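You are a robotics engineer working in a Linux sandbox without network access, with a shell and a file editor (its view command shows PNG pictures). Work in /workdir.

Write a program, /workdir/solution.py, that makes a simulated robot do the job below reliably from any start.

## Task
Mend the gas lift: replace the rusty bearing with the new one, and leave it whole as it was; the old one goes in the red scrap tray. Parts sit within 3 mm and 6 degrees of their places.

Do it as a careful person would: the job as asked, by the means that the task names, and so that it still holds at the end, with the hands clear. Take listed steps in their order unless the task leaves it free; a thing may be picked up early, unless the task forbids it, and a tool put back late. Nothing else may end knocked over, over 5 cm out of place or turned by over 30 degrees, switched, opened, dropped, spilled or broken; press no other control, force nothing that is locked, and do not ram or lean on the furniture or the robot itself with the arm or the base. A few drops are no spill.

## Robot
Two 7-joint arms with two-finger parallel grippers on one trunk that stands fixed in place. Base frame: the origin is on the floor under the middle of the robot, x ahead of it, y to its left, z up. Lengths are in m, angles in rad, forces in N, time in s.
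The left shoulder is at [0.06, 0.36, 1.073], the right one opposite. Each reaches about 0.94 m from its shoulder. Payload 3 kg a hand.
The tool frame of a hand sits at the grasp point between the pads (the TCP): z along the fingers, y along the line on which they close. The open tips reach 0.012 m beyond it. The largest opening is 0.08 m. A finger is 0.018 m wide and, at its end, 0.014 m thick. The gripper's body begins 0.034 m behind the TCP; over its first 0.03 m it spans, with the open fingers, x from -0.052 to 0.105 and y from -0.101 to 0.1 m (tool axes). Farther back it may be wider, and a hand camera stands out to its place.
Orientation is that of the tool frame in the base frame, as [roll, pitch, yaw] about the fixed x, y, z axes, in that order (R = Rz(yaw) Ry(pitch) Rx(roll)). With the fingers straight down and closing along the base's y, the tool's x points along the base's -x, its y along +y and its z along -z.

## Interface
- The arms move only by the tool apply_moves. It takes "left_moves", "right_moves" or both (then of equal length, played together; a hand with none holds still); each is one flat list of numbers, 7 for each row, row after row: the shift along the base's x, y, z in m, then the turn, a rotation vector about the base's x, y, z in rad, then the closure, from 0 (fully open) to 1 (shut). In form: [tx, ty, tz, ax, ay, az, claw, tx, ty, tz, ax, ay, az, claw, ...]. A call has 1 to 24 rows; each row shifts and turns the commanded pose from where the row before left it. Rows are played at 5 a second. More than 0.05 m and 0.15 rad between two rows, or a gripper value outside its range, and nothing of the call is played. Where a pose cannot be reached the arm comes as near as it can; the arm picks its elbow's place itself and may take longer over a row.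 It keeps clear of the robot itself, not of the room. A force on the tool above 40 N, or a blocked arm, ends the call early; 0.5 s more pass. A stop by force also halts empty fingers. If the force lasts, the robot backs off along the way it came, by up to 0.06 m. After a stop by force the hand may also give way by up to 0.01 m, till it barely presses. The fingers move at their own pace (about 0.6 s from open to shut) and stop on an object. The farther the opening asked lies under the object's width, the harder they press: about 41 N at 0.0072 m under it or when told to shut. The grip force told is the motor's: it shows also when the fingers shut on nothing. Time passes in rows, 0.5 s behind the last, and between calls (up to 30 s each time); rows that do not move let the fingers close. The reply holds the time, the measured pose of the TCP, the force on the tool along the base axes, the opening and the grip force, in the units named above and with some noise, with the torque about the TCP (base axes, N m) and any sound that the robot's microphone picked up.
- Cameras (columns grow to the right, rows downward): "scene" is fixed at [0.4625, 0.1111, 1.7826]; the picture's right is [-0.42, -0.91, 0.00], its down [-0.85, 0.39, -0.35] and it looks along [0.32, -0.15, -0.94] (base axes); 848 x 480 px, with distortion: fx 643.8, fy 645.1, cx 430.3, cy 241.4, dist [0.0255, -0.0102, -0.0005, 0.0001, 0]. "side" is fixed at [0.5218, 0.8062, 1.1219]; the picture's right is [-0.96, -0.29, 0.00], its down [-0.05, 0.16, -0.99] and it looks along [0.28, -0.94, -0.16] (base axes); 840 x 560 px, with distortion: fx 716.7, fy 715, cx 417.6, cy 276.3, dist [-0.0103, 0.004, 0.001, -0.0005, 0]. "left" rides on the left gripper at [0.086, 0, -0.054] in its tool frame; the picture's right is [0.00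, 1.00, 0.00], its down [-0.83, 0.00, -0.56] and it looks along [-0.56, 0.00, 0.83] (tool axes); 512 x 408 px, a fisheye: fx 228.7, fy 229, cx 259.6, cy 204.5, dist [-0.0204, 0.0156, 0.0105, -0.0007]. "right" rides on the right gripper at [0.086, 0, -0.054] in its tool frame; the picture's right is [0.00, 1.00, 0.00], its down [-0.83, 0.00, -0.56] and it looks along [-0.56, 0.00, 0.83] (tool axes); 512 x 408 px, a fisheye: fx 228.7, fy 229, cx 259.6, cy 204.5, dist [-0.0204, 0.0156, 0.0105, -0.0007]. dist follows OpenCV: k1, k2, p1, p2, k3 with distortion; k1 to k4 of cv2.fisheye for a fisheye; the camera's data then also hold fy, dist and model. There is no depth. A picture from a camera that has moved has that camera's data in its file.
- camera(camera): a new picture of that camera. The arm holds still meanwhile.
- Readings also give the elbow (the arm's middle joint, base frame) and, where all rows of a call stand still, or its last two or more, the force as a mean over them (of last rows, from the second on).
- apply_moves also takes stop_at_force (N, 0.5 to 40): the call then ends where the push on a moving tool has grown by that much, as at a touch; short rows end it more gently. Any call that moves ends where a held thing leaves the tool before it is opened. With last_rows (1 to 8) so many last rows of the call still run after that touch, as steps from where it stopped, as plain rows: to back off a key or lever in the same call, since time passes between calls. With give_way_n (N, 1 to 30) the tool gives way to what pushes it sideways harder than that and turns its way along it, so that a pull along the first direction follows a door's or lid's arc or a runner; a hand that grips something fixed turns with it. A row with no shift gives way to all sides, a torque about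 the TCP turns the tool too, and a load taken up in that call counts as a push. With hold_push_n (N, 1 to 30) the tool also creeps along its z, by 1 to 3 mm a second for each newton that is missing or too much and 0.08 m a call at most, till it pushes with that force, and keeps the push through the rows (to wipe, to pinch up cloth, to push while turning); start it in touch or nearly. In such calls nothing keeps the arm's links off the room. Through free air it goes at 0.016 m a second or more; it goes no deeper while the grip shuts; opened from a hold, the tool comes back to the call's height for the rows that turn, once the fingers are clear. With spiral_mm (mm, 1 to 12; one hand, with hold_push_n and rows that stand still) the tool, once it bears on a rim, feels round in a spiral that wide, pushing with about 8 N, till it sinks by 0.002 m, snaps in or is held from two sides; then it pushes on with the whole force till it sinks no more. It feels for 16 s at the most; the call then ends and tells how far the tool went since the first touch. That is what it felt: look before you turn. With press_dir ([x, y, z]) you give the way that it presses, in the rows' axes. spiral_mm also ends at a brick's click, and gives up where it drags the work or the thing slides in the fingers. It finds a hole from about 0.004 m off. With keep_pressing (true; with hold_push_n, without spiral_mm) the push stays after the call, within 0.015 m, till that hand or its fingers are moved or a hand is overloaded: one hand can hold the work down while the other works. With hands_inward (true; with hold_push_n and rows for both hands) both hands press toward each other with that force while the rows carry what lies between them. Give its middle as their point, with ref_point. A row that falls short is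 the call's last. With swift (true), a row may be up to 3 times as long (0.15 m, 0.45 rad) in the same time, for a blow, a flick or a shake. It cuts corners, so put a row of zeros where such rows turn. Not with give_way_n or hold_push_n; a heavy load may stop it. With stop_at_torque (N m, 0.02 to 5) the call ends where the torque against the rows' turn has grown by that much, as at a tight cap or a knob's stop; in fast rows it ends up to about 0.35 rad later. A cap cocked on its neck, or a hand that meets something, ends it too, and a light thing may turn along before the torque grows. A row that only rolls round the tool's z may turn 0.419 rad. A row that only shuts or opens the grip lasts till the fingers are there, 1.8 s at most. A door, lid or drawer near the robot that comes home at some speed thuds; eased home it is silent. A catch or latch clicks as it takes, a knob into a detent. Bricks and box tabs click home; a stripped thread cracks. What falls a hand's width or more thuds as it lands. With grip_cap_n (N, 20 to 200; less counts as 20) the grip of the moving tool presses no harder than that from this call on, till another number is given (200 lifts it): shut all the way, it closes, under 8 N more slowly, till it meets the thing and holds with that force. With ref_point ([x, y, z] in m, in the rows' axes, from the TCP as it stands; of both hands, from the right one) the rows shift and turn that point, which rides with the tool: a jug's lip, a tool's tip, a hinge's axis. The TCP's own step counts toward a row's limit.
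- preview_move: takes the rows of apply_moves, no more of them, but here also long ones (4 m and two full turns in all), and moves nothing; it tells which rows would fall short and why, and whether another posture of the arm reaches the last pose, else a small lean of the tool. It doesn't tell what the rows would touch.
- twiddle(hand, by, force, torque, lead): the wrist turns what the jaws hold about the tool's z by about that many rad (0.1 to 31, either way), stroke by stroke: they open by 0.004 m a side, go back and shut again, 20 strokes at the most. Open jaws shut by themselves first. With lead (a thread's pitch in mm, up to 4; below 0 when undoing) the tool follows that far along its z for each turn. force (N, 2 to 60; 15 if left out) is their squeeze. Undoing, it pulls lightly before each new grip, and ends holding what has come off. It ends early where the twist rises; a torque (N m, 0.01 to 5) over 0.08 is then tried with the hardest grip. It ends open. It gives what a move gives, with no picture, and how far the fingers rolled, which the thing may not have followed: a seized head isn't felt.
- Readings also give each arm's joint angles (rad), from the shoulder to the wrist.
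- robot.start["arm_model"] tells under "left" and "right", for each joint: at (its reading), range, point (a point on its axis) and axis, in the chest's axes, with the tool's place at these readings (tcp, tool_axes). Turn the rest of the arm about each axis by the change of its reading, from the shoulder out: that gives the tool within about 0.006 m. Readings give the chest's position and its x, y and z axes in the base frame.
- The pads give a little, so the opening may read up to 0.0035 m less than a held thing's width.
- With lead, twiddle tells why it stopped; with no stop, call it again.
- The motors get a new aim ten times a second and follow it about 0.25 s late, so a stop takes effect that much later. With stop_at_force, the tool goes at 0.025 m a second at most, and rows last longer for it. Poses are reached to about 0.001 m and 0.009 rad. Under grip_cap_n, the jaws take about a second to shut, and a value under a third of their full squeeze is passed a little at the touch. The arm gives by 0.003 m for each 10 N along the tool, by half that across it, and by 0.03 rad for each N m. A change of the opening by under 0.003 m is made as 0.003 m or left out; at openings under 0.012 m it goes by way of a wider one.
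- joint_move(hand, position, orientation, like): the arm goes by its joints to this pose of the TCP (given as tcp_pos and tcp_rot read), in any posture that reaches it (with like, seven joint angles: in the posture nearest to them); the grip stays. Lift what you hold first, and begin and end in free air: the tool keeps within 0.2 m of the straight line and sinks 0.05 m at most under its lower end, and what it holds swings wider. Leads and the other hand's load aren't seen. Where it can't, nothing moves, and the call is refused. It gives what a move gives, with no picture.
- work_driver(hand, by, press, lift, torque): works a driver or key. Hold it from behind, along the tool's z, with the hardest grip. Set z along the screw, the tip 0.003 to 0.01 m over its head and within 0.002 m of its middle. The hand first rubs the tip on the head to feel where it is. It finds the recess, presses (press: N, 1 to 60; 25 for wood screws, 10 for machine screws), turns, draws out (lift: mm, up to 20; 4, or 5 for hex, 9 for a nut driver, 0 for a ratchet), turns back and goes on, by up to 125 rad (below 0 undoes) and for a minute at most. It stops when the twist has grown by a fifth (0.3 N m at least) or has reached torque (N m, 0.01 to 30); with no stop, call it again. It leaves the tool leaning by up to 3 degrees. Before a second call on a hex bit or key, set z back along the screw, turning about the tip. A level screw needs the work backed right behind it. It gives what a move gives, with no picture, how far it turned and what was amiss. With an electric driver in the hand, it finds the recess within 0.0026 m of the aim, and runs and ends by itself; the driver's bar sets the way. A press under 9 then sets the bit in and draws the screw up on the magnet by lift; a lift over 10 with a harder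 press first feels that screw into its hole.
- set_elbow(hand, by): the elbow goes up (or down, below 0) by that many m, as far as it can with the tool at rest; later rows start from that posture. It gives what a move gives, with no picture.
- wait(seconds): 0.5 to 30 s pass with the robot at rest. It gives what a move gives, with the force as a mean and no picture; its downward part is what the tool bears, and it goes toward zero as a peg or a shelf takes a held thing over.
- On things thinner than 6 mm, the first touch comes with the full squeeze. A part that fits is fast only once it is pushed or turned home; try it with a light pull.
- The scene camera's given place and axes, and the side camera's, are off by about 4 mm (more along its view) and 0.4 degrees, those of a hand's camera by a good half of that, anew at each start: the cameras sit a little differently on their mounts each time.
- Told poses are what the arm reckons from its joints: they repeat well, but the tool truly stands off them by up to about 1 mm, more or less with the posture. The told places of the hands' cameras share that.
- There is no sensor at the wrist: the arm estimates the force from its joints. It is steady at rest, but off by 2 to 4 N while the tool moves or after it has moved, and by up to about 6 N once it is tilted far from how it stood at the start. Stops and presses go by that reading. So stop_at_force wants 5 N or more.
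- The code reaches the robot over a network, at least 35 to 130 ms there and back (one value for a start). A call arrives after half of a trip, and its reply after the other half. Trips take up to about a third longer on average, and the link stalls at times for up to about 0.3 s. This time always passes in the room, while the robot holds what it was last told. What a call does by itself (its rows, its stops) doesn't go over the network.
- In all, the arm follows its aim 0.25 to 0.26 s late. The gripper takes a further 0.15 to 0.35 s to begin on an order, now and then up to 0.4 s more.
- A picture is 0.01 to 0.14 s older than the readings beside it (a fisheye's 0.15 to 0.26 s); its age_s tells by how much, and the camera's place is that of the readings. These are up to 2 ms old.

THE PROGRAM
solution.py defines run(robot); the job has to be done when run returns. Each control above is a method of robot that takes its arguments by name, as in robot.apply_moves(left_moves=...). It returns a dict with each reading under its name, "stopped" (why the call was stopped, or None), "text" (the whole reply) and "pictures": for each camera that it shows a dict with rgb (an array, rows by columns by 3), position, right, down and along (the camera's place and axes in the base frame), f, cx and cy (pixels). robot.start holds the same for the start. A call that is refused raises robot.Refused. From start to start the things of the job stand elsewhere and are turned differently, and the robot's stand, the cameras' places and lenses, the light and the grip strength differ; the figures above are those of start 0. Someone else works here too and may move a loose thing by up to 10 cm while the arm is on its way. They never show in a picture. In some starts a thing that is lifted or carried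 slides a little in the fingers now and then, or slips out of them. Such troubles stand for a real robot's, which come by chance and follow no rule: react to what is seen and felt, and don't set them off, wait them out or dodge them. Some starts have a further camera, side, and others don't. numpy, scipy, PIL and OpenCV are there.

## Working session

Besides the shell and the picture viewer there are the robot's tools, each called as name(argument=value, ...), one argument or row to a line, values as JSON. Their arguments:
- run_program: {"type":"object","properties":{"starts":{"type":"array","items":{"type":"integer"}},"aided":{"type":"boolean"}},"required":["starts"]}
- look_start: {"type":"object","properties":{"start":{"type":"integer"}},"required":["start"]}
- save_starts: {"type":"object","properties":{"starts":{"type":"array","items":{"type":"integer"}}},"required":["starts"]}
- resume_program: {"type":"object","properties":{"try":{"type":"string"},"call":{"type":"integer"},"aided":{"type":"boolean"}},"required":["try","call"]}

Start 0 reads:
time_s: 0.0
left_tcp_pos: [0.5778, 0.2251, 1.1262]
left_tcp_rot: [-3.142, 0.0, -3.141]
left_wrist_force: [0.0, 0.0, 0.0]
left_wrist_torque: [0.0, 0.0, 0.0]
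left_gripper_width: 0.0799
left_grasp_force: 0.1
left_joint angles: [0.164, -0.073, 0.089, 2.012, 0.007, 1.203, 0.25]
left_elbow: [0.1172, 0.3428, 1.3941]
right_tcp_pos: [0.4831, -0.2068, 1.1554]
right_tcp_rot: [-3.142, 0.0, -3.141]
right_wrist_force: [0.0, 0.0, 0.0]
right_wrist_torque: [0.0, 0.0, 0.0]
right_gripper_width: 0.0799
right_grasp_force: 0.0
right_joint angles: [0.166, -0.349, 0.159, 2.218, 0.058, 1.269, 0.298]
right_elbow: [0.0269, -0.3521, 1.3979]
chest position: [0.0, -0.0, 1.073]
chest axes: [[1.0, 0.0, 0.0], [0.0, 1.0, 0.0], [0.0, 0.0, 1.0]]
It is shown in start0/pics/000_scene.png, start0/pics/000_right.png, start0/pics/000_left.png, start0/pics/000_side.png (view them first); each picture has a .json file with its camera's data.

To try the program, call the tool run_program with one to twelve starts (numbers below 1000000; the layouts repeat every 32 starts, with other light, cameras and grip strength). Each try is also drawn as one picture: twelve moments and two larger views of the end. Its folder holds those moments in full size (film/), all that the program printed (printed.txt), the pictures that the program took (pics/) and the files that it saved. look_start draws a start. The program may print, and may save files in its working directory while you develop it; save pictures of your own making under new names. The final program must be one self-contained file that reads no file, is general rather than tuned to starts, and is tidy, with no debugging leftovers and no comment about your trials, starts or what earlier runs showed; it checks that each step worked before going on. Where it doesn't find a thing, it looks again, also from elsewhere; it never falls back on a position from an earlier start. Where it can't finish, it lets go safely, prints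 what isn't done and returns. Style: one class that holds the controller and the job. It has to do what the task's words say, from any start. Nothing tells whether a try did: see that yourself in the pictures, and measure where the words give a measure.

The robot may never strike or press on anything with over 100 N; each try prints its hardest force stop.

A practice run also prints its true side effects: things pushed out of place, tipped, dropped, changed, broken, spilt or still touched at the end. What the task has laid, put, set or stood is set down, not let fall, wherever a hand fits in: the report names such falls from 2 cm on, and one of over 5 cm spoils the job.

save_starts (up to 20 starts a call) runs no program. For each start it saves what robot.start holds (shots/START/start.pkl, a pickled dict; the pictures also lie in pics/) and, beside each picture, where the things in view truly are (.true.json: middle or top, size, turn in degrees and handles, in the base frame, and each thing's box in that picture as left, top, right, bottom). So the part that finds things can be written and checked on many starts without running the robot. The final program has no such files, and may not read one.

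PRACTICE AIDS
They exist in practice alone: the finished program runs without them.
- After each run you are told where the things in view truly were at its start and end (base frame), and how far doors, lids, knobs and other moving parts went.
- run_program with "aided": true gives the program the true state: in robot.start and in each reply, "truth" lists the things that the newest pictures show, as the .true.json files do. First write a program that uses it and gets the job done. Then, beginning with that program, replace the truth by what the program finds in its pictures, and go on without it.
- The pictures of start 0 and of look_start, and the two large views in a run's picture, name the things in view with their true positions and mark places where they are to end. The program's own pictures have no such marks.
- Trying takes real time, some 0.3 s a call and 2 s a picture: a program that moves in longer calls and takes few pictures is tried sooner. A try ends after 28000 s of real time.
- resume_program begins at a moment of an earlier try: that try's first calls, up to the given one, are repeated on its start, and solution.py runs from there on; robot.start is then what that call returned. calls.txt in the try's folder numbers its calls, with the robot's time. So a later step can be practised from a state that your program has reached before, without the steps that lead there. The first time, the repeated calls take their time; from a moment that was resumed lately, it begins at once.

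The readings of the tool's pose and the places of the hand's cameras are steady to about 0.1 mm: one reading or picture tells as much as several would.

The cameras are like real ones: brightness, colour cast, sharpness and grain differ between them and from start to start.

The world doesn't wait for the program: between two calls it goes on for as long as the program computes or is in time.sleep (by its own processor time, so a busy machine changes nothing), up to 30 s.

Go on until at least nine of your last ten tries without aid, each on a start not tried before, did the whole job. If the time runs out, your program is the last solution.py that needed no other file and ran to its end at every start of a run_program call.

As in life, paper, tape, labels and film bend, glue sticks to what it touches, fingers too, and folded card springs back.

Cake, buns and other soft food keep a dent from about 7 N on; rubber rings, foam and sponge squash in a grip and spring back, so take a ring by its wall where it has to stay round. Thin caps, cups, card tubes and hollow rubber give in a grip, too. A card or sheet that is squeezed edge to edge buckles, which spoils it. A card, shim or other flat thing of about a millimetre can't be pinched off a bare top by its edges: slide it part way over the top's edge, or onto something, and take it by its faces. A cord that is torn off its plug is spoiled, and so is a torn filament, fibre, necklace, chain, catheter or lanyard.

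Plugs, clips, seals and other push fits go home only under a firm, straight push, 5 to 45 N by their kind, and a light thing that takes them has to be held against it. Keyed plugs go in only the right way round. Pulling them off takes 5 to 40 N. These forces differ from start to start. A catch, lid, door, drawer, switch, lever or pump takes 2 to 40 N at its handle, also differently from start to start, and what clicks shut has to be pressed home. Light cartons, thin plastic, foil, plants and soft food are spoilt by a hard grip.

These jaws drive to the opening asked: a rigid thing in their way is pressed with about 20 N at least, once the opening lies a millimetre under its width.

```bash
cd /workdir; ls -laR . | head -60; for f in start0/pics/*.json; do echo $f; cat $f; echo; done; nproc; free -g; python3 -V
```

```text
.:
total 16
drwxr-xr-x  4 agent agent 4096 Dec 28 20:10 .
drwxr-xr-x 22 root  root  4096 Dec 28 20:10 ..
drwxr-xr-x  2 agent agent 4096 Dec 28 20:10 pics
drwxr-xr-x  3 agent agent 4096 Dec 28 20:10 start0

./pics:
total 8
drwxr-xr-x 2 agent agent 4096 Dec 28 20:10 .
drwxr-xr-x 4 agent agent 4096 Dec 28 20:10 ..

./start0:
total 12
drwxr-xr-x 3 agent agent 4096 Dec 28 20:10 .
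drwxr-xr-x 4 agent agent 4096 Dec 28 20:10 ..
drwxr-xr-x 2 agent agent 4096 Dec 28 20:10 pics

./start0/pics:
total 1632
drwxr-xr-x 2 agent agent   4096 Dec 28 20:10 .
drwxr-xr-x 3 agent agent   4096 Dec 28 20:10 ..
-rw-r--r-- 1 agent agent    274 Jan  1  1970 000_left.json
-rw-r--r-- 1 agent agent 267150 Jan  1  1970 000_left.png
-rw-r--r-- 1 agent agent    273 Jan  1  1970 000_right.json
-rw-r--r-- 1 agent agent 298814 Jan  1  1970 000_right.png
-rw-r--r-- 1 agent agent    276 Jan  1  1970 000_scene.json
-rw-r--r-- 1 agent agent 532293 Jan  1  1970 000_scene.png
-rw-r--r-- 1 agent agent    276 Jan  1  1970 000_side.json
-rw-r--r-- 1 agent agent 544606 Jan  1  1970 000_side.png
start0/pics/000_left.json
{"position": [0.4937, 0.2256, 1.1804], "right": [0.0009, 1.0, -0.0003], "down": [0.8277, -0.0006, 0.5612], "along": [0.5612, -0.0008, -0.8277], "f": 228.7, "cx": 259.6, "cy": 204.5, "fy": 229.0, "dist": [-0.0204, 0.0156, 0.0105, -0.0007], "model": "fisheye", "age_s": 0.195}
start0/pics/000_right.json
{"position": [0.399, -0.2066, 1.2101], "right": [0.0012, 1.0, 0.0003], "down": [0.8281, -0.0012, 0.5605], "along": [0.5605, -0.0004, -0.8281], "f": 228.7, "cx": 259.6, "cy": 204.5, "fy": 229.0, "dist": [-0.0204, 0.0156, 0.0105, -0.0007], "model": "fisheye", "age_s": 0.245}
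start0/pics/000_scene.json
{"position": [0.4625, 0.1111, 1.7826], "right": [-0.4151, -0.9098, 0.0], "down": [-0.8514, 0.3885, -0.3525], "along": [0.3207, -0.1463, -0.9358], "f": 643.8, "cx": 430.3, "cy": 241.4, "fy": 645.1, "dist": [0.0255, -0.0102, -0.0005, 0.0001, 0], "model": "radial", "age_s": 0.1}
start0/pics/000_side.json
{"position": [0.5218, 0.8062, 1.1219], "right": [-0.9574, -0.2887, 0.0], "down": [-0.0469, 0.1556, -0.9867], "along": [0.2849, -0.9447, -0.1626], "f": 716.7, "cx": 417.6, "cy": 276.3, "fy": 715.0, "dist": [-0.0103, 0.004, 0.001, -0.0005, 0], "model": "radial", "age_s": 0.107}
2
               total        used        free      shared  buff/cache   available
Mem:               3           0           3           0           0           3
Swap:              0           0           0
Python 3.13.15
```

View /workdir/start0/pics/000_scene.png

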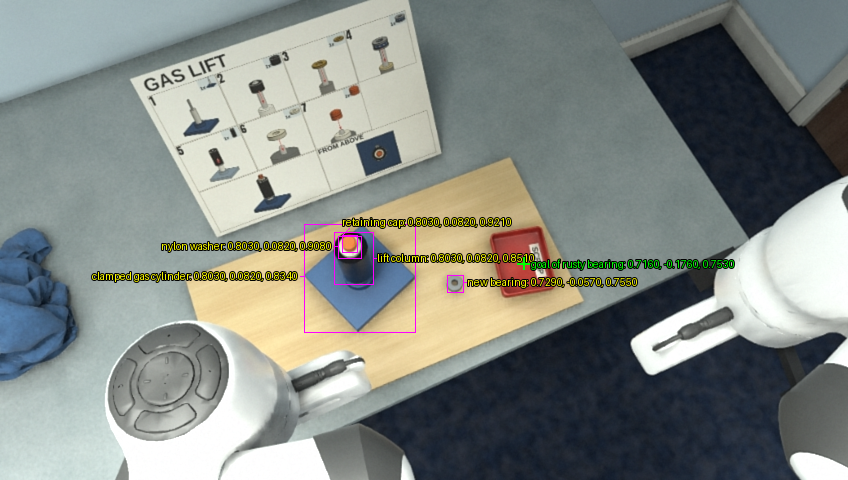

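View /workdir/start0/pics/000_side.png

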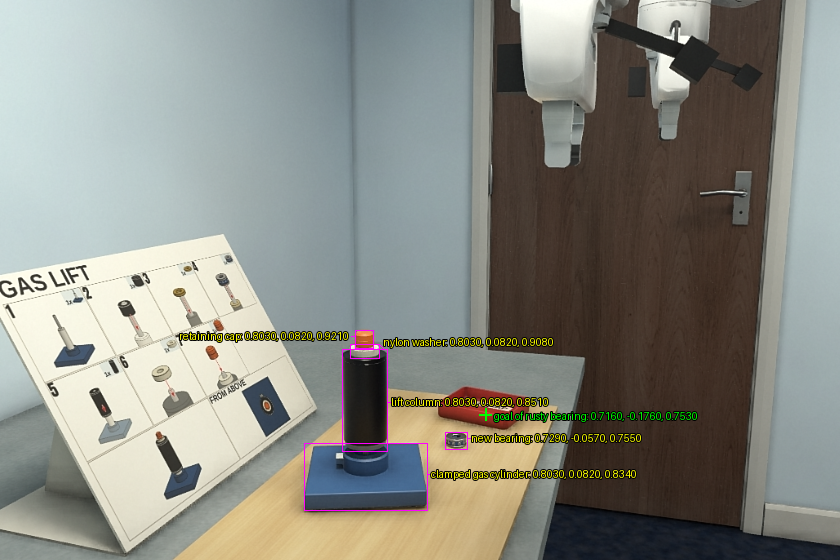

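View /workdir/start0/pics/000_left.png

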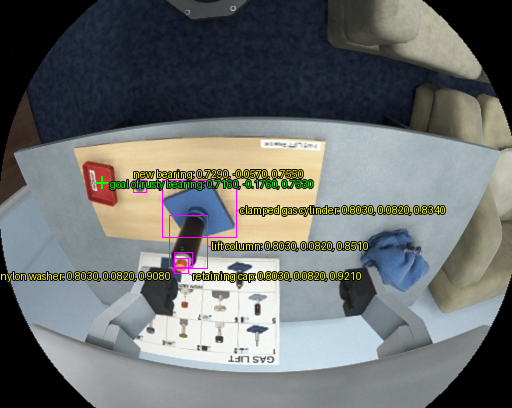

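View /workdir/start0/pics/000_right.png

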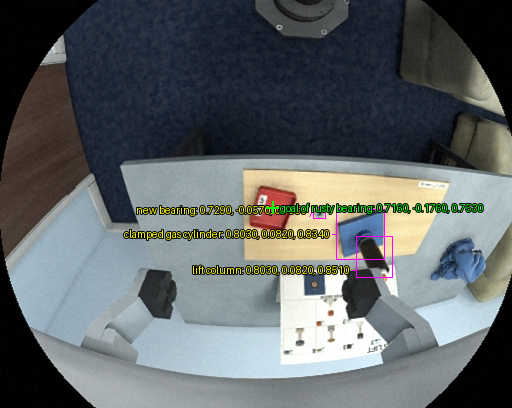

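save_starts(
  starts=[0,1,2,3,4,5,6,7,8,9,10,11,12,13,14,15],
)

```text
shots/0: start.pkl, pics/000_scene.true.json, pics/000_right.true.json, pics/000_left.true.json, pics/000_side.true.json
shots/1: start.pkl, pics/000_scene.true.json, pics/000_right.true.json, pics/000_left.true.json, pics/000_side.true.json
shots/2: start.pkl, pics/000_scene.true.json, pics/000_right.true.json, pics/000_left.true.json, pics/000_side.true.json
shots/3: start.pkl, pics/000_scene.true.json, pics/000_right.true.json, pics/000_left.true.json, pics/000_side.true.json
shots/4: start.pkl, pics/000_scene.true.json, pics/000_right.true.json, pics/000_left.true.json, pics/000_side.true.json
shots/5: start.pkl, pics/000_scene.true.json, pics/000_right.true.json, pics/000_left.true.json, pics/000_side.true.json
shots/6: start.pkl, pics/000_scene.true.json, pics/000_right.true.json, pics/000_left.true.json, pics/000_side.true.json
shots/7: start.pkl, pics/000_scene.true.json, pics/000_right.true.json, pics/000_left.true.json, pics/000_side.true.json
shots/8: start.pkl, pics/000_scene.true.json, pics/000_right.true.json, pics/000_left.true.json, pics/000_side.true.json
shots/9: start.pkl, pics/000_scene.true.json, pics/000_right.true.json, pics/000_left.true.json, pics/000_side.true.json
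shots/10: start.pkl, pics/000_scene.true.json, pics/000_right.true.json, pics/000_left.true.json, pics/000_side.true.json
shots/11: start.pkl, pics/000_scene.true.json, pics/000_right.true.json, pics/000_left.true.json, pics/000_side.true.json
shots/12: start.pkl, pics/000_scene.true.json, pics/000_right.true.json, pics/000_left.true.json, pics/000_side.true.json
shots/13: start.pkl, pics/000_scene.true.json, pics/000_right.true.json, pics/000_left.true.json, pics/000_side.true.json
shots/14: start.pkl, pics/000_scene.true.json, pics/000_right.true.json, pics/000_left.true.json, pics/000_side.true.json
shots/15: start.pkl, pics/000_scene.true.json, pics/000_right.true.json, pics/000_left.true.json, pics/000_side.true.json
```

save_starts(
  starts=[16,17,18,19,20,21,22,23,24,25,26,27,28,29,30,31],
)

```text
shots/16: start.pkl, pics/000_scene.true.json, pics/000_right.true.json, pics/000_left.true.json, pics/000_side.true.json
shots/17: start.pkl, pics/000_scene.true.json, pics/000_right.true.json, pics/000_left.true.json, pics/000_side.true.json
shots/18: start.pkl, pics/000_scene.true.json, pics/000_right.true.json, pics/000_left.true.json, pics/000_side.true.json
shots/19: start.pkl, pics/000_scene.true.json, pics/000_right.true.json, pics/000_left.true.json, pics/000_side.true.json
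shots/20: start.pkl, pics/000_scene.true.json, pics/000_right.true.json, pics/000_left.true.json, pics/000_side.true.json
shots/21: start.pkl, pics/000_scene.true.json, pics/000_right.true.json, pics/000_left.true.json, pics/000_side.true.json
shots/22: start.pkl, pics/000_scene.true.json, pics/000_right.true.json, pics/000_left.true.json, pics/000_side.true.json
shots/23: start.pkl, pics/000_scene.true.json, pics/000_right.true.json, pics/000_left.true.json, pics/000_side.true.json
shots/24: start.pkl, pics/000_scene.true.json, pics/000_right.true.json, pics/000_left.true.json, pics/000_side.true.json
shots/25: start.pkl, pics/000_scene.true.json, pics/000_right.true.json, pics/000_left.true.json, pics/000_side.true.json
shots/26: start.pkl, pics/000_scene.true.json, pics/000_right.true.json, pics/000_left.true.json, pics/000_side.true.json
shots/27: start.pkl, pics/000_scene.true.json, pics/000_right.true.json, pics/000_left.true.json, pics/000_side.true.json
shots/28: start.pkl, pics/000_scene.true.json, pics/000_right.true.json, pics/000_left.true.json, pics/000_side.true.json
shots/29: start.pkl, pics/000_scene.true.json, pics/000_right.true.json, pics/000_left.true.json, pics/000_side.true.json
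shots/30: start.pkl, pics/000_scene.true.json, pics/000_right.true.json, pics/000_left.true.json, pics/000_side.true.json
shots/31: start.pkl, pics/000_scene.true.json, pics/000_right.true.json, pics/000_left.true.json, pics/000_side.true.json
```

```bash
cd /workdir; ls -R shots/0; cat shots/0/pics/000_scene.true.json; echo; python3 -c "
import pickle
d=pickle.load(open('shots/0/start.pkl','rb'))
for k,v in d.items():
    if k=='pictures':
        for c,p in v.items(): print(c,{a:(b if a!='rgb' else b.shape) for a,b in p.items()})
    else: print(k,v)
"; pip list 2>/dev/null
```

```text
shots/0:
pics
start.pkl

shots/0/pics:
000_left.json
000_left.png
000_left.true.json
000_right.json
000_right.png
000_right.true.json
000_scene.json
000_scene.png
000_scene.true.json
000_side.json
000_side.png
000_side.true.json
{"time_s": 0.0, "things": [{"name": "clamped gas cylinder", "centre": [0.803, 0.082, 0.834], "size": [0.13, 0.13, 0.171], "yaw": -70.0, "tilt": 0, "foot_top_z": [0.749, 0.92], "box": [304, 224, 415, 332]}, {"name": "new bearing", "centre": [0.729, -0.057, 0.755], "size": [0.027, 0.026, 0.012], "yaw": -92.0, "tilt": 0, "foot_top_z": [0.749, 0.761], "box": [447, 275, 463, 292]}, {"name": "lift column", "centre": [0.803, 0.082, 0.851], "size": [0.05, 0.05, 0.105], "yaw": -70.0, "tilt": 0, "foot_top_z": [0.799, 0.904], "box": [334, 232, 373, 284]}, {"name": "nylon washer", "centre": [0.803, 0.082, 0.908], "size": [0.032, 0.03, 0.008], "yaw": -70.0, "tilt": 0, "foot_top_z": [0.904, 0.912], "box": [338, 236, 361, 258]}, {"name": "retaining cap", "centre": [0.803, 0.082, 0.921], "size": [0.021, 0.02, 0.016], "yaw": -70.0, "tilt": 0, "foot_top_z": [0.913, 0.929], "box": [342, 235, 357, 252]}, {"name": "red scrap tray", "top": [0.716, -0.176, 0.753], "size": [0.1, 0.08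], "yaw": 166.0}]}
stopped None
text time_s: 0.0
left_tcp_pos: [0.5778, 0.2251, 1.1262]
left_tcp_rot: [-3.142, 0.0, -3.141]
left_wrist_force: [0.0, 0.0, 0.0]
left_wrist_torque: [0.0, 0.0, 0.0]
left_gripper_width: 0.0799
left_grasp_force: 0.1
left_joint angles: [0.164, -0.073, 0.089, 2.012, 0.007, 1.203, 0.25]
left_elbow: [0.1172, 0.3428, 1.3941]
right_tcp_pos: [0.4831, -0.2068, 1.1554]
right_tcp_rot: [-3.142, 0.0, -3.141]
right_wrist_force: [0.0, 0.0, 0.0]
right_wrist_torque: [0.0, 0.0, 0.0]
right_gripper_width: 0.0799
right_grasp_force: 0.0
right_joint angles: [0.166, -0.349, 0.159, 2.218, 0.058, 1.269, 0.298]
right_elbow: [0.0269, -0.3521, 1.3979]
chest position: [0.0, -0.0, 1.073]
chest axes: [[1.0, 0.0, 0.0], [0.0, 1.0, 0.0], [0.0, 0.0, 1.0]]
time_s 0.0
left_tcp_pos [0.5778, 0.2251, 1.1262]
left_tcp_rot [-3.142, 0.0, -3.141]
left_wrist_force [0.0, 0.0, 0.0]
left_wrist_torque [0.0, 0.0, 0.0]
left_gripper_width 0.0799
left_grasp_force 0.1
left_joint angles [0.164, -0.073, 0.089, 2.012, 0.007, 1.203, 0.25]
left_elbow [0.1172, 0.3428, 1.3941]
right_tcp_pos [0.4831, -0.2068, 1.1554]
right_tcp_rot [-3.142, 0.0, -3.141]
right_wrist_force [0.0, 0.0, 0.0]
right_wrist_torque [0.0, 0.0, 0.0]
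right_gripper_width 0.0799
right_grasp_force 0.0
right_joint angles [0.166, -0.349, 0.159, 2.218, 0.058, 1.269, 0.298]
right_elbow [0.0269, -0.3521, 1.3979]
chest position [0.0, -0.0, 1.073]
chest axes [[1.0, 0.0, 0.0], [0.0, 1.0, 0.0], [0.0, 0.0, 1.0]]
scene {'position': array([0.4625, 0.1111, 1.7826]), 'right': array([-0.4151, -0.9098,  0.    ]), 'down': array([-0.8514,  0.3885, -0.3525]), 'along': array([ 0.3207, -0.1463, -0.9358]), 'f': 643.8, 'cx': 430.3, 'cy': 241.4, 'fy': 645.1, 'dist': array([ 0.0255, -0.0102, -0.0005,  0.0001,  0.    ]), 'model': 'radial', 'age_s': 0.1, 'rgb': (480, 848, 3)}
right {'position': array([ 0.399 , -0.2066,  1.2101]), 'right': array([1.2e-03, 1.0e+00, 3.0e-04]), 'down': array([ 0.8281, -0.0012,  0.5605]), 'along': array([ 5.605e-01, -4.000e-04, -8.281e-01]), 'f': 228.7, 'cx': 259.6, 'cy': 204.5, 'fy': 229.0, 'dist': array([-0.0204,  0.0156,  0.0105, -0.0007]), 'model': 'fisheye', 'age_s': 0.245, 'rgb': (408, 512, 3)}
left {'position': array([0.4937, 0.2256, 1.1804]), 'right': array([ 9.e-04,  1.e+00, -3.e-04]), 'down': array([ 8.277e-01, -6.000e-04,  5.612e-01]), 'along': array([ 5.612e-01, -8.000e-04, -8.277e-01]), 'f': 228.7, 'cx': 259.6, 'cy': 204.5, 'fy': 229.0, 'dist': array([-0.0204,  0.0156,  0.0105, -0.0007]), 'model': 'fisheye', 'age_s': 0.195, 'rgb': (408, 512, 3)}
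side {'position': array([0.5218, 0.8062, 1.1219]), 'right': array([-0.9574, -0.2887,  0.    ]), 'down': array([-0.0469,  0.1556, -0.9867]), 'along': array([ 0.2849, -0.9447, -0.1626]), 'f': 716.7, 'cx': 417.6, 'cy': 276.3, 'fy': 715.0, 'dist': array([-0.0103,  0.004 ,  0.001 , -0.0005,  0.    ]), 'model': 'radial', 'age_s': 0.107, 'rgb': (560, 840, 3)}
arm_model {'left': {'at': [0.16354, -0.07383, 0.08919, 2.01202, 0.00698, 1.20288, 0.25011], 'range': [[-2.86234, 2.86234], [-1.72788, 1.72788], [-2.86234, 2.86234], [0.10472, 3.03687], [-2.86234, 2.86234], [-0.57596, 3.12414], [-3.64774, 2.07694]], 'point': [[0.06, 0.36, 0.0], [0.06, 0.36, 0.0], [0.037, 0.3638, 0.3151], [0.1167, 0.3432, 0.3212], [0.4925, 0.2466, 0.2602], [0.4925, 0.2466, 0.2602], [0.5778, 0.2249, 0.1532]], 'axis': [[0.0, 0.0, -1.0], [0.1628, 0.9867, 0.0], [0.0727, -0.012, -0.9973], [0.2499, 0.9683, 0.0066], [-0.9042, 0.2309, 0.3594], [0.2474, 0.9689, 0.0], [-0.0003, 0.0, 1.0]], 'slides': [False, False, False, False, False, False, False], 'tcp': [0.5778, 0.2249, 0.0532], 'tool_axes': [[-1.0, -0.0001, -0.0003], [-0.0001, 1.0, 0.0], [0.0003, 0.0, -1.0]]}, 'right': {'at': [0.16563, -0.34976, 0.1597, 2.21849, 0.05742, 1.26938, 0.29828], 'range': [[-2.86234, 2.86234], [-1.72788, 1.72788], [-2.86234, 2.86234], [0.10472, 3.03687], [-2.86234, 2.86234], [-0.57596, 3.12414], [-3.64774, 2.07694]], 'point': [[0.06, -0.36, 0.0], [0.06, -0.36, 0.0], [-0.0468, -0.3779, 0.2969], [0.0265, -0.3523, 0.3248], [0.3989, -0.2327, 0.2894], [0.3989, -0.2327, 0.2894], [0.483, -0.2068, 0.1824]], 'axis': [[0.0, 0.0, 1.0], [-0.1649, 0.9863, 0.0], [-0.338, -0.0565, 0.9395], [-0.31, 0.9492, -0.0545], [0.9126, 0.2811, -0.297], [-0.2942, 0.9557, 0.0003], [-0.0002, 0.0002, -1.0]], 'slides': [False, False, False, False, False, False, False],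 'tcp': [0.483, -0.2067, 0.0824], 'tool_axes': [[-1.0, -0.0005, 0.0002], [-0.0005, 1.0, 0.0002], [-0.0002, 0.0002, -1.0]]}}
```

```bash
cd /workdir; python3 -c "
import json,glob,pickle
for s in range(32):
    seen={}
    for f in sorted(glob.glob(f'shots/{s}/pics/*.true.json')):
        for t in json.load(open(f))['things']:
            seen.setdefault(t['name'],t)
    d=pickle.load(open(f'shots/{s}/start.pkl','rb'))
    print(s,list(d['pictures']),d['left_tcp_pos'],d['right_tcp_pos'],d['chest position'], d['pictures']['scene']['position'])
    for n,t in seen.items(): print('    ',n,t.get('centre',t.get('top')),t['size'],t['yaw'],t.get('foot_top_z'))
"; python3 -c "
import numpy, scipy, cv2, PIL; print(numpy.__version__, scipy.__version__, cv2.__version__, PIL.__version__)"
```

```text
0 ['scene', 'right', 'left', 'side'] [0.5778, 0.2251, 1.1262] [0.4831, -0.2068, 1.1554] [0.0, -0.0, 1.073] [0.4625 0.1111 1.7826]
     clamped gas cylinder [0.803, 0.082, 0.834] [0.13, 0.13, 0.171] -70.0 [0.749, 0.92]
     new bearing [0.729, -0.057, 0.755] [0.027, 0.026, 0.012] -92.0 [0.749, 0.761]
     lift column [0.803, 0.082, 0.851] [0.05, 0.05, 0.105] -70.0 [0.799, 0.904]
     nylon washer [0.803, 0.082, 0.908] [0.032, 0.03, 0.008] -70.0 [0.904, 0.912]
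     retaining cap [0.803, 0.082, 0.921] [0.021, 0.02, 0.016] -70.0 [0.913, 0.929]
     red scrap tray [0.716, -0.176, 0.753] [0.1, 0.08] 166.0 None
1 ['scene', 'right', 'left', 'side'] [0.5162, 0.3032, 1.153] [0.5036, -0.132, 1.1242] [0.0002, -0.0001, 1.0729] [0.2792 0.2889 2.0395]
     clamped gas cylinder [0.694, 0.143, 0.834] [0.13, 0.13, 0.171] -119.0 [0.749, 0.92]
     new bearing [0.659, -0.128, 0.755] [0.027, 0.026, 0.012] -135.0 [0.749, 0.761]
     lift column [0.694, 0.143, 0.851] [0.05, 0.05, 0.105] -119.0 [0.799, 0.904]
     nylon washer [0.694, 0.143, 0.908] [0.032, 0.03, 0.008] -119.0 [0.904, 0.912]
     retaining cap [0.694, 0.143, 0.921] [0.021, 0.02, 0.016] -119.0 [0.913, 0.929]
     red scrap tray [0.746, -0.12, 0.753] [0.1, 0.08] -89.0 None
     scrap tray [0.746, -0.12, 0.76] [0.11, 0.09, 0.022] -89.0 [0.749, 0.771]
2 ['scene', 'right', 'left', 'side'] [0.5585, 0.2619, 1.2018] [0.6305, -0.2393, 1.1943] [0.0001, 0.0001, 1.0729] [0.7822 0.0066 1.8209]
     clamped gas cylinder [0.762, 0.032, 0.834] [0.13, 0.13, 0.171] -133.0 [0.749, 0.92]
     new bearing [0.683, -0.102, 0.755] [0.027, 0.026, 0.012] 102.0 [0.749, 0.761]
     lift column [0.762, 0.032, 0.851] [0.05, 0.05, 0.105] -133.0 [0.799, 0.904]
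     nylon washer [0.762, 0.032, 0.908] [0.032, 0.03, 0.008] -133.0 [0.904, 0.912]
     retaining cap [0.762, 0.032, 0.921] [0.021, 0.02, 0.016] -133.0 [0.913, 0.929]
     red scrap tray [0.771, -0.161, 0.753] [0.1, 0.08] -89.0 None
3 ['scene', 'right', 'left', 'side'] [0.5752, 0.2594, 1.1868] [0.5295, -0.1687, 1.128] [-0.0, -0.0001, 1.0729] [ 0.4726 -0.1122  1.7226]
     clamped gas cylinder [0.764, 0.148, 0.834] [0.13, 0.13, 0.171] -65.0 [0.749, 0.92]
     new bearing [0.715, -0.048, 0.755] [0.027, 0.026, 0.012] -108.0 [0.749, 0.761]
     lift column [0.764, 0.148, 0.851] [0.05, 0.05, 0.105] -65.0 [0.799, 0.904]
     nylon washer [0.764, 0.148, 0.908] [0.032, 0.03, 0.008] -65.0 [0.904, 0.912]
     retaining cap [0.764, 0.148, 0.921] [0.021, 0.02, 0.016] -65.0 [0.913, 0.929]
     red scrap tray [0.786, -0.12, 0.753] [0.1, 0.08] -92.0 None
4 ['scene', 'right', 'left', 'side'] [0.5184, 0.3326, 1.1542] [0.4069, -0.0561, 1.1133] [0.0, -0.0002, 1.073] [0.4955 0.1459 1.8068]
     clamped gas cylinder [0.687, 0.248, 0.834] [0.13, 0.13, 0.171] -141.0 [0.749, 0.92]
     new bearing [0.668, 0.049, 0.755] [0.027, 0.026, 0.012] -13.0 [0.749, 0.761]
     lift column [0.687, 0.248, 0.851] [0.05, 0.05, 0.105] -141.0 [0.799, 0.904]
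     nylon washer [0.687, 0.248, 0.908] [0.032, 0.03, 0.008] -141.0 [0.904, 0.912]
     retaining cap [0.687, 0.248, 0.921] [0.021, 0.02, 0.016] -141.0 [0.913, 0.929]
     red scrap tray [0.742, 0.003, 0.753] [0.1, 0.08] -89.0 None
5 ['scene', 'right', 'left', 'side'] [0.4469, 0.2858, 1.1411] [0.6404, -0.1847, 1.2044] [-0.0001, -0.0, 1.0728] [0.4355 0.0477 1.8125]
     clamped gas cylinder [0.749, 0.125, 0.834] [0.13, 0.13, 0.171] -130.0 [0.749, 0.92]
     new bearing [0.65, -0.061, 0.755] [0.027, 0.026, 0.012] -48.0 [0.749, 0.761]
     lift column [0.749, 0.125, 0.851] [0.05, 0.05, 0.105] -130.0 [0.799, 0.904]
     nylon washer [0.749, 0.125, 0.908] [0.032, 0.03, 0.008] -130.0 [0.904, 0.912]
     retaining cap [0.749, 0.125, 0.921] [0.021, 0.02, 0.016] -130.0 [0.913, 0.929]
     red scrap tray [0.759, -0.079, 0.753] [0.1, 0.08] -92.0 None
6 ['scene', 'right', 'left', 'side'] [0.4778, 0.2289, 1.1246] [0.6267, -0.1636, 1.1555] [0.0001, -0.0001, 1.0731] [0.5515 0.1111 1.7805]
     clamped gas cylinder [0.797, 0.134, 0.834] [0.13, 0.13, 0.171] -90.0 [0.749, 0.92]
     new bearing [0.718, -0.172, 0.755] [0.027, 0.026, 0.012] 77.0 [0.749, 0.761]
     lift column [0.797, 0.134, 0.851] [0.05, 0.05, 0.105] -90.0 [0.799, 0.904]
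     nylon washer [0.797, 0.134, 0.908] [0.032, 0.03, 0.008] -90.0 [0.904, 0.912]
     retaining cap [0.797, 0.134, 0.921] [0.021, 0.02, 0.016] -90.0 [0.913, 0.929]
     red scrap tray [0.803, -0.093, 0.753] [0.1, 0.08] -97.0 None
     scrap tray [0.803, -0.093, 0.76] [0.11, 0.09, 0.022] -97.0 [0.749, 0.771]
7 ['scene', 'right', 'left', 'side'] [0.4863, 0.297, 1.1229] [0.5009, -0.1368, 1.1823] [-0.0, 0.0, 1.073] [ 0.3855 -0.0136  1.7265]
     clamped gas cylinder [0.722, 0.105, 0.834] [0.13, 0.13, 0.171] -114.0 [0.749, 0.92]
     new bearing [0.673, -0.03, 0.755] [0.027, 0.026, 0.012] 2.0 [0.749, 0.761]
     lift column [0.722, 0.105, 0.851] [0.05, 0.05, 0.105] -114.0 [0.799, 0.904]
     nylon washer [0.722, 0.105, 0.908] [0.032, 0.03, 0.008] -114.0 [0.904, 0.912]
     retaining cap [0.722, 0.105, 0.921] [0.021, 0.02, 0.016] -114.0 [0.913, 0.929]
     red scrap tray [0.756, -0.115, 0.753] [0.1, 0.08] -88.0 None
8 ['scene', 'right', 'left', 'side'] [0.573, 0.2547, 1.1946] [0.5928, -0.2345, 1.2067] [0.0001, -0.0002, 1.0731] [0.4776 0.059  1.7756]
     clamped gas cylinder [0.763, 0.055, 0.834] [0.13, 0.13, 0.171] -72.0 [0.749, 0.92]
     new bearing [0.678, -0.108, 0.755] [0.027, 0.026, 0.012] -171.0 [0.749, 0.761]
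     lift column [0.763, 0.055, 0.851] [0.05, 0.05, 0.105] -72.0 [0.799, 0.904]
     nylon washer [0.763, 0.055, 0.908] [0.032, 0.03, 0.008] -72.0 [0.904, 0.912]
     retaining cap [0.763, 0.055, 0.921] [0.021, 0.02, 0.016] -72.0 [0.913, 0.929]
     red scrap tray [0.78, -0.136, 0.753] [0.1, 0.08] -90.0 None
9 ['scene', 'right', 'left', 'side'] [0.4838, 0.2785, 1.1265] [0.6056, -0.2207, 1.2089] [0.0001, -0.0001, 1.0731] [0.4061 0.162  1.7284]
     clamped gas cylinder [0.757, 0.144, 0.834] [0.13, 0.13, 0.171] -104.0 [0.749, 0.92]
     new bearing [0.655, -0.164, 0.755] [0.027, 0.026, 0.012] -59.0 [0.749, 0.761]
     lift column [0.757, 0.144, 0.851] [0.05, 0.05, 0.105] -104.0 [0.799, 0.904]
     nylon washer [0.757, 0.144, 0.908] [0.032, 0.03, 0.008] -104.0 [0.904, 0.912]
     retaining cap [0.757, 0.144, 0.921] [0.021, 0.02, 0.016] -104.0 [0.913, 0.929]
     red scrap tray [0.767, -0.147, 0.753] [0.1, 0.08] -91.0 None
10 ['scene', 'right', 'left', 'side'] [0.4888, 0.3689, 1.1715] [0.5139, -0.0726, 1.1815] [0.0001, -0.0002, 1.073] [0.5974 0.4157 1.7778]
     clamped gas cylinder [0.806, 0.211, 0.834] [0.13, 0.13, 0.171] -47.0 [0.749, 0.92]
     new bearing [0.791, 0.036, 0.755] [0.027, 0.026, 0.012] -150.0 [0.749, 0.761]
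     lift column [0.806, 0.211, 0.851] [0.05, 0.05, 0.105] -47.0 [0.799, 0.904]
     nylon washer [0.806, 0.211, 0.908] [0.032, 0.03, 0.008] -47.0 [0.904, 0.912]
     retaining cap [0.806, 0.211, 0.921] [0.021, 0.02, 0.016] -47.0 [0.913, 0.929]
     red scrap tray [0.859, -0.082, 0.753] [0.1, 0.08] -91.0 None
11 ['scene', 'right', 'left', 'side'] [0.5099, 0.266, 1.1496] [0.5063, -0.1358, 1.142] [-0.0001, 0.0002, 1.0732] [0.4978 0.0206 1.7636]
     clamped gas cylinder [0.745, 0.143, 0.834] [0.13, 0.13, 0.171] -90.0 [0.749, 0.92]
     new bearing [0.675, -0.123, 0.755] [0.027, 0.026, 0.012] -156.0 [0.749, 0.761]
     lift column [0.745, 0.143, 0.851] [0.05, 0.05, 0.105] -90.0 [0.799, 0.904]
     nylon washer [0.745, 0.143, 0.908] [0.032, 0.03, 0.008] -90.0 [0.904, 0.912]
     retaining cap [0.745, 0.143, 0.921] [0.021, 0.02, 0.016] -90.0 [0.913, 0.929]
     red scrap tray [0.699, -0.031, 0.753] [0.1, 0.08] 93.0 None
     scrap tray [0.699, -0.031, 0.76] [0.11, 0.09, 0.022] 93.0 [0.749, 0.771]
12 ['scene', 'right', 'left', 'side'] [0.5631, 0.1984, 1.1857] [0.5253, -0.2322, 1.1171] [0.0, 0.0001, 1.073] [0.4374 0.0435 1.7721]
     clamped gas cylinder [0.705, 0.054, 0.834] [0.13, 0.13, 0.171] -113.0 [0.749, 0.92]
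     new bearing [0.659, -0.229, 0.755] [0.027, 0.026, 0.012] 96.0 [0.749, 0.761]
     lift column [0.705, 0.054, 0.851] [0.05, 0.05, 0.105] -113.0 [0.799, 0.904]
     nylon washer [0.705, 0.054, 0.908] [0.032, 0.03, 0.008] -113.0 [0.904, 0.912]
     retaining cap [0.705, 0.054, 0.921] [0.021, 0.02, 0.016] -113.0 [0.913, 0.929]
     red scrap tray [0.746, -0.251, 0.753] [0.1, 0.08] -94.0 None
     scrap tray [0.746, -0.251, 0.76] [0.11, 0.09, 0.022] -94.0 [0.749, 0.771]
13 ['scene', 'right', 'left', 'side'] [0.5959, 0.3127, 1.139] [0.5731, -0.2176, 1.1518] [0.0002, 0.0, 1.073] [0.545  0.1201 1.8331]
     clamped gas cylinder [0.826, 0.138, 0.834] [0.13, 0.13, 0.171] -117.0 [0.749, 0.92]
     new bearing [0.721, 0.016, 0.755] [0.027, 0.026, 0.012] -180.0 [0.749, 0.761]
     lift column [0.826, 0.138, 0.851] [0.05, 0.05, 0.105] -117.0 [0.799, 0.904]
     nylon washer [0.826, 0.138, 0.908] [0.032, 0.03, 0.008] -117.0 [0.904, 0.912]
     retaining cap [0.826, 0.138, 0.921] [0.021, 0.02, 0.016] -117.0 [0.913, 0.929]
     red scrap tray [0.739, -0.108, 0.753] [0.1, 0.08] 179.0 None
     scrap tray [0.739, -0.108, 0.76] [0.11, 0.09, 0.022] 179.0 [0.749, 0.771]
14 ['scene', 'right', 'left', 'side'] [0.63, 0.2307, 1.171] [0.4823, -0.2784, 1.1745] [0.0001, -0.0, 1.0731] [0.5032 0.0464 1.7915]
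     clamped gas cylinder [0.704, -0.011, 0.834] [0.13, 0.13, 0.171] -62.0 [0.749, 0.92]
     new bearing [0.659, -0.165, 0.755] [0.027, 0.026, 0.012] -177.0 [0.749, 0.761]
     lift column [0.704, -0.011, 0.851] [0.05, 0.05, 0.105] -62.0 [0.799, 0.904]
     nylon washer [0.704, -0.011, 0.908] [0.032, 0.03, 0.008] -62.0 [0.904, 0.912]
     retaining cap [0.704, -0.011, 0.921] [0.021, 0.02, 0.016] -62.0 [0.913, 0.929]
     red scrap tray [0.735, -0.217, 0.753] [0.1, 0.08] -92.0 None
15 ['scene', 'right', 'left', 'side'] [0.5716, 0.279, 1.1739] [0.5545, -0.2295, 1.2046] [-0.0002, -0.0001, 1.0729] [0.4331 0.1571 1.756 ]
     clamped gas cylinder [0.738, 0.072, 0.834] [0.13, 0.13, 0.171] -107.0 [0.749, 0.92]
     new bearing [0.662, -0.047, 0.755] [0.027, 0.026, 0.012] -89.0 [0.749, 0.761]
     lift column [0.738, 0.072, 0.851] [0.05, 0.05, 0.105] -107.0 [0.799, 0.904]
     nylon washer [0.738, 0.072, 0.908] [0.032, 0.03, 0.008] -107.0 [0.904, 0.912]
     retaining cap [0.738, 0.072, 0.921] [0.021, 0.02, 0.016] -107.0 [0.913, 0.929]
     red scrap tray [0.773, -0.111, 0.753] [0.1, 0.08] -89.0 None
16 ['scene', 'right', 'left', 'side'] [0.5145, 0.2915, 1.1422] [0.5151, -0.1931, 1.1866] [-0.0001, -0.0001, 1.0729] [0.4164 0.1706 1.796 ]
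     clamped gas cylinder [0.794, 0.168, 0.834] [0.13, 0.13, 0.171] -100.0 [0.749, 0.92]
     new bearing [0.729, 0.042, 0.755] [0.027, 0.026, 0.012] 5.0 [0.749, 0.761]
     lift column [0.794, 0.168, 0.851] [0.05, 0.05, 0.105] -100.0 [0.799, 0.904]
     nylon washer [0.794, 0.168, 0.908] [0.032, 0.03, 0.008] -100.0 [0.904, 0.912]
     retaining cap [0.794, 0.168, 0.921] [0.021, 0.02, 0.016] -100.0 [0.913, 0.929]
     red scrap tray [0.693, -0.079, 0.753] [0.1, 0.08] 31.0 None
17 ['scene', 'right', 'left', 'side'] [0.5584, 0.2606, 1.1674] [0.5269, -0.1264, 1.1748] [0.0, 0.0001, 1.0729] [ 0.764  -0.0353  1.8296]
     clamped gas cylinder [0.803, 0.122, 0.834] [0.13, 0.13, 0.171] -75.0 [0.749, 0.92]
     new bearing [0.766, 0.009, 0.755] [0.027, 0.026, 0.012] 60.0 [0.749, 0.761]
     lift column [0.803, 0.122, 0.851] [0.05, 0.05, 0.105] -75.0 [0.799, 0.904]
     nylon washer [0.803, 0.122, 0.908] [0.032, 0.03, 0.008] -75.0 [0.904, 0.912]
     retaining cap [0.803, 0.122, 0.921] [0.021, 0.02, 0.016] -75.0 [0.913, 0.929]
     red scrap tray [0.706, -0.118, 0.753] [0.1, 0.08] -104.0 None
18 ['scene', 'right', 'left', 'side'] [0.5991, 0.3029, 1.1591] [0.5723, -0.1825, 1.1627] [-0.0, 0.0001, 1.0729] [0.4106 0.1002 1.7155]
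     clamped gas cylinder [0.772, 0.072, 0.834] [0.13, 0.13, 0.171] -98.0 [0.749, 0.92]
     new bearing [0.66, -0.145, 0.755] [0.027, 0.026, 0.012] 70.0 [0.749, 0.761]
     lift column [0.772, 0.072, 0.851] [0.05, 0.05, 0.105] -98.0 [0.799, 0.904]
     nylon washer [0.772, 0.072, 0.908] [0.032, 0.03, 0.008] -98.0 [0.904, 0.912]
     retaining cap [0.772, 0.072, 0.921] [0.021, 0.02, 0.016] -98.0 [0.913, 0.929]
     red scrap tray [0.755, -0.127, 0.753] [0.1, 0.08] -89.0 None
19 ['scene', 'right', 'left', 'side'] [0.6258, 0.2288, 1.1113] [0.6349, -0.2204, 1.1109] [0.0001, 0.0001, 1.073] [0.3646 0.2266 2.0909]
     clamped gas cylinder [0.691, 0.077, 0.834] [0.13, 0.13, 0.171] -86.0 [0.749, 0.92]
     new bearing [0.722, -0.104, 0.755] [0.027, 0.026, 0.012] 12.0 [0.749, 0.761]
     lift column [0.691, 0.077, 0.851] [0.05, 0.05, 0.105] -86.0 [0.799, 0.904]
     nylon washer [0.691, 0.077, 0.908] [0.032, 0.03, 0.008] -86.0 [0.904, 0.912]
     retaining cap [0.691, 0.077, 0.921] [0.021, 0.02, 0.016] -86.0 [0.913, 0.929]
     red scrap tray [0.718, -0.21, 0.753] [0.1, 0.08] 147.0 None
     scrap tray [0.718, -0.21, 0.76] [0.11, 0.09, 0.022] 147.0 [0.749, 0.771]
     gas lift parts board [0.734, 0.004, 0.744] [0.6, 0.29, 0.009] -90.0 [0.74, 0.749]
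20 ['scene', 'right', 'left', 'side'] [0.6174, 0.269, 1.1227] [0.5506, -0.2355, 1.1317] [0.0, -0.0001, 1.0731] [0.7341 0.1583 1.7829]
     clamped gas cylinder [0.792, 0.041, 0.834] [0.13, 0.13, 0.171] -94.0 [0.749, 0.92]
     new bearing [0.785, -0.07, 0.755] [0.027, 0.026, 0.012] -180.0 [0.749, 0.761]
     lift column [0.792, 0.041, 0.851] [0.05, 0.05, 0.105] -94.0 [0.799, 0.904]
     nylon washer [0.792, 0.041, 0.908] [0.032, 0.03, 0.008] -94.0 [0.904, 0.912]
     retaining cap [0.792, 0.041, 0.921] [0.021, 0.02, 0.016] -94.0 [0.913, 0.929]
     red scrap tray [0.764, -0.158, 0.753] [0.1, 0.08] -92.0 None
     scrap tray [0.764, -0.158, 0.76] [0.11, 0.09, 0.022] -92.0 [0.749, 0.771]
21 ['scene', 'right', 'left', 'side'] [0.4629, 0.3216, 1.1282] [0.5198, -0.0671, 1.1505] [-0.0, 0.0001, 1.0731] [0.8499 0.0587 1.7969]
     clamped gas cylinder [0.813, 0.226, 0.834] [0.13, 0.13, 0.171] -48.0 [0.749, 0.92]
     new bearing [0.773, 0.04, 0.755] [0.027, 0.026, 0.012] -112.0 [0.749, 0.761]
     lift column [0.813, 0.226, 0.851] [0.05, 0.05, 0.105] -48.0 [0.799, 0.904]
     nylon washer [0.813, 0.226, 0.908] [0.032, 0.03, 0.008] -48.0 [0.904, 0.912]
     retaining cap [0.813, 0.226, 0.921] [0.021, 0.02, 0.016] -48.0 [0.913, 0.929]
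     red scrap tray [0.814, -0.054, 0.753] [0.1, 0.08] -89.0 None
22 ['scene', 'right', 'left', 'side'] [0.5945, 0.2674, 1.1781] [0.521, -0.1727, 1.1153] [-0.0001, -0.0001, 1.0731] [ 0.4583 -0.0927  1.7551]
     clamped gas cylinder [0.749, 0.131, 0.834] [0.13, 0.13, 0.171] -108.0 [0.749, 0.92]
     new bearing [0.683, -0.117, 0.755] [0.027, 0.026, 0.012] -101.0 [0.749, 0.761]
     lift column [0.749, 0.131, 0.851] [0.05, 0.05, 0.105] -108.0 [0.799, 0.904]
     nylon washer [0.749, 0.131, 0.908] [0.032, 0.03, 0.008] -108.0 [0.904, 0.912]
     retaining cap [0.749, 0.131, 0.921] [0.021, 0.02, 0.016] -108.0 [0.913, 0.929]
     red scrap tray [0.756, -0.156, 0.753] [0.1, 0.08] -91.0 None
     scrap tray [0.756, -0.156, 0.76] [0.11, 0.09, 0.022] -91.0 [0.749, 0.771]
23 ['scene', 'right', 'left', 'side'] [0.5604, 0.3933, 1.1307] [0.6344, -0.1943, 1.1277] [0.0, -0.0, 1.0731] [0.6764 0.2408 1.7927]
     clamped gas cylinder [0.707, 0.2, 0.834] [0.13, 0.13, 0.171] -108.0 [0.749, 0.92]
     new bearing [0.675, -0.104, 0.755] [0.027, 0.026, 0.012] 67.0 [0.749, 0.761]
     lift column [0.707, 0.2, 0.851] [0.05, 0.05, 0.105] -108.0 [0.799, 0.904]
     nylon washer [0.707, 0.2, 0.908] [0.032, 0.03, 0.008] -108.0 [0.904, 0.912]
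     retaining cap [0.707, 0.2, 0.921] [0.021, 0.02, 0.016] -108.0 [0.913, 0.929]
     red scrap tray [0.778, -0.084, 0.753] [0.1, 0.08] -87.0 None
     scrap tray [0.778, -0.084, 0.76] [0.11, 0.09, 0.022] -87.0 [0.749, 0.771]
24 ['scene', 'right', 'left', 'side'] [0.4998, 0.2526, 1.111] [0.5218, -0.2387, 1.105] [-0.0, 0.0, 1.0728] [ 0.7322 -0.084   1.782 ]
     clamped gas cylinder [0.708, 0.088, 0.834] [0.13, 0.13, 0.171] -87.0 [0.749, 0.92]
     new bearing [0.684, -0.066, 0.755] [0.027, 0.026, 0.012] -167.0 [0.749, 0.761]
     lift column [0.708, 0.088, 0.851] [0.05, 0.05, 0.105] -87.0 [0.799, 0.904]
     nylon washer [0.708, 0.088, 0.908] [0.032, 0.03, 0.008] -87.0 [0.904, 0.912]
     retaining cap [0.708, 0.088, 0.921] [0.021, 0.02, 0.016] -87.0 [0.913, 0.929]
     red scrap tray [0.755, -0.153, 0.753] [0.1, 0.08] -92.0 None
     scrap tray [0.755, -0.153, 0.76] [0.11, 0.09, 0.022] -92.0 [0.749, 0.771]
25 ['scene', 'right', 'left', 'side'] [0.5154, 0.25, 1.143] [0.4838, -0.2425, 1.1104] [0.0001, -0.0, 1.0729] [ 0.3321 -0.095   2.0732]
     clamped gas cylinder [0.761, 0.041, 0.834] [0.13, 0.13, 0.171] -118.0 [0.749, 0.92]
     new bearing [0.696, -0.22, 0.755] [0.027, 0.026, 0.012] 51.0 [0.749, 0.761]
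     lift column [0.761, 0.041, 0.851] [0.05, 0.05, 0.105] -118.0 [0.799, 0.904]
     nylon washer [0.761, 0.041, 0.908] [0.032, 0.03, 0.008] -118.0 [0.904, 0.912]
     retaining cap [0.761, 0.041, 0.921] [0.021, 0.02, 0.016] -118.0 [0.913, 0.929]
     red scrap tray [0.763, -0.132, 0.753] [0.1, 0.08] -176.0 None
26 ['scene', 'right', 'left', 'side'] [0.5688, 0.3936, 1.1228] [0.5291, -0.0955, 1.1428] [0.0, 0.0001, 1.073] [0.4246 0.2657 1.7247]
     clamped gas cylinder [0.712, 0.182, 0.834] [0.13, 0.13, 0.171] -104.0 [0.749, 0.92]
     new bearing [0.666, -0.081, 0.755] [0.027, 0.026, 0.012] -95.0 [0.749, 0.761]
     lift column [0.712, 0.182, 0.851] [0.05, 0.05, 0.105] -104.0 [0.799, 0.904]
     nylon washer [0.712, 0.182, 0.908] [0.032, 0.03, 0.008] -104.0 [0.904, 0.912]
     retaining cap [0.712, 0.182, 0.921] [0.021, 0.02, 0.016] -104.0 [0.913, 0.929]
     red scrap tray [0.767, 0.019, 0.753] [0.1, 0.08] 18.0 None
27 ['scene', 'right', 'left', 'side'] [0.4816, 0.2862, 1.1809] [0.6354, -0.1938, 1.1236] [0.0002, -0.0001, 1.0729] [0.5051 0.0926 1.7973]
     clamped gas cylinder [0.766, 0.105, 0.834] [0.13, 0.13, 0.171] -72.0 [0.749, 0.92]
     new bearing [0.659, -0.057, 0.755] [0.027, 0.026, 0.012] -89.0 [0.749, 0.761]
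     lift column [0.766, 0.105, 0.851] [0.05, 0.05, 0.105] -72.0 [0.799, 0.904]
     nylon washer [0.766, 0.105, 0.908] [0.032, 0.03, 0.008] -72.0 [0.904, 0.912]
     retaining cap [0.766, 0.105, 0.921] [0.021, 0.02, 0.016] -72.0 [0.913, 0.929]
     red scrap tray [0.659, -0.149, 0.753] [0.1, 0.08] 162.0 None
     scrap tray [0.659, -0.149, 0.76] [0.11, 0.09, 0.022] 162.0 [0.749, 0.771]
28 ['scene', 'right', 'left', 'side'] [0.5762, 0.2914, 1.2029] [0.5177, -0.2323, 1.1258] [-0.0002, 0.0, 1.0729] [0.4347 0.0944 1.7504]
     clamped gas cylinder [0.749, 0.064, 0.834] [0.13, 0.13, 0.171] -114.0 [0.749, 0.92]
     new bearing [0.669, -0.201, 0.755] [0.027, 0.026, 0.012] -164.0 [0.749, 0.761]
     lift column [0.749, 0.064, 0.851] [0.05, 0.05, 0.105] -114.0 [0.799, 0.904]
     nylon washer [0.749, 0.064, 0.908] [0.032, 0.03, 0.008] -114.0 [0.904, 0.912]
     retaining cap [0.749, 0.064, 0.921] [0.021, 0.02, 0.016] -114.0 [0.913, 0.929]
     red scrap tray [0.773, -0.13, 0.753] [0.1, 0.08] 40.0 None
29 ['scene', 'right', 'left', 'side'] [0.5905, 0.3051, 1.1905] [0.5177, -0.1782, 1.1968] [0.0001, 0.0001, 1.0729] [0.517  0.1135 1.7801]
     clamped gas cylinder [0.712, 0.069, 0.834] [0.13, 0.13, 0.171] -82.0 [0.749, 0.92]
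     new bearing [0.652, -0.128, 0.755] [0.027, 0.026, 0.012] -174.0 [0.749, 0.761]
     lift column [0.712, 0.069, 0.851] [0.05, 0.05, 0.105] -82.0 [0.799, 0.904]
     nylon washer [0.712, 0.069, 0.908] [0.032, 0.03, 0.008] -82.0 [0.904, 0.912]
     retaining cap [0.712, 0.069, 0.921] [0.021, 0.02, 0.016] -82.0 [0.913, 0.929]
     red scrap tray [0.765, -0.115, 0.753] [0.1, 0.08] -90.0 None
30 ['scene', 'right', 'left', 'side'] [0.5078, 0.2919, 1.1803] [0.4817, -0.1809, 1.1231] [-0.0001, -0.0, 1.073] [0.4786 0.0749 1.8195]
     clamped gas cylinder [0.704, 0.147, 0.834] [0.13, 0.13, 0.171] -78.0 [0.749, 0.92]
     new bearing [0.662, -0.115, 0.755] [0.027, 0.026, 0.012] -94.0 [0.749, 0.761]
     lift column [0.704, 0.147, 0.851] [0.05, 0.05, 0.105] -78.0 [0.799, 0.904]
     nylon washer [0.704, 0.147, 0.908] [0.032, 0.03, 0.008] -78.0 [0.904, 0.912]
     retaining cap [0.704, 0.147, 0.921] [0.021, 0.02, 0.016] -78.0 [0.913, 0.929]
     red scrap tray [0.772, -0.148, 0.753] [0.1, 0.08] -90.0 None
31 ['scene', 'right', 'left', 'side'] [0.4939, 0.2592, 1.2038] [0.5188, -0.2425, 1.1345] [-0.0001, -0.0001, 1.0731] [0.4901 0.0967 1.8277]
     clamped gas cylinder [0.767, 0.099, 0.834] [0.13, 0.13, 0.171] -39.0 [0.749, 0.92]
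     new bearing [0.731, -0.041, 0.755] [0.027, 0.026, 0.012] -83.0 [0.749, 0.761]
     lift column [0.767, 0.099, 0.851] [0.05, 0.05, 0.105] -39.0 [0.799, 0.904]
     nylon washer [0.767, 0.099, 0.908] [0.032, 0.03, 0.008] -39.0 [0.904, 0.912]
     retaining cap [0.767, 0.099, 0.921] [0.021, 0.02, 0.016] -39.0 [0.913, 0.929]
     red scrap tray [0.805, -0.122, 0.753] [0.1, 0.08] -89.0 None
2.3.5 1.16.1 4.12.0 12.3.0
```

```bash
cd /workdir; mkdir -p v; python3 -c "
from PIL import Image
for k in range(2):
    W=Image.new('RGB',(4*530,4*300))
    for i in range(16):
        im=Image.open(f'shots/{k*16+i}/pics/000_scene.png').resize((530,300))
        W.paste(im,((i%4)*530,(i//4)*300))
    W.save(f'v/scenes{k}.png')
im=Image.open('shots/0/pics/000_side.png').crop((0,220,560,560)).resize((1680,1020),Image.LANCZOS); im.save('v/a.png')
im=Image.open('shots/0/pics/000_scene.png').crop((120,0,600,340)).resize((1440,1020),Image.LANCZOS); im.save('v/b.png')
"
```

```text
(no output)
```

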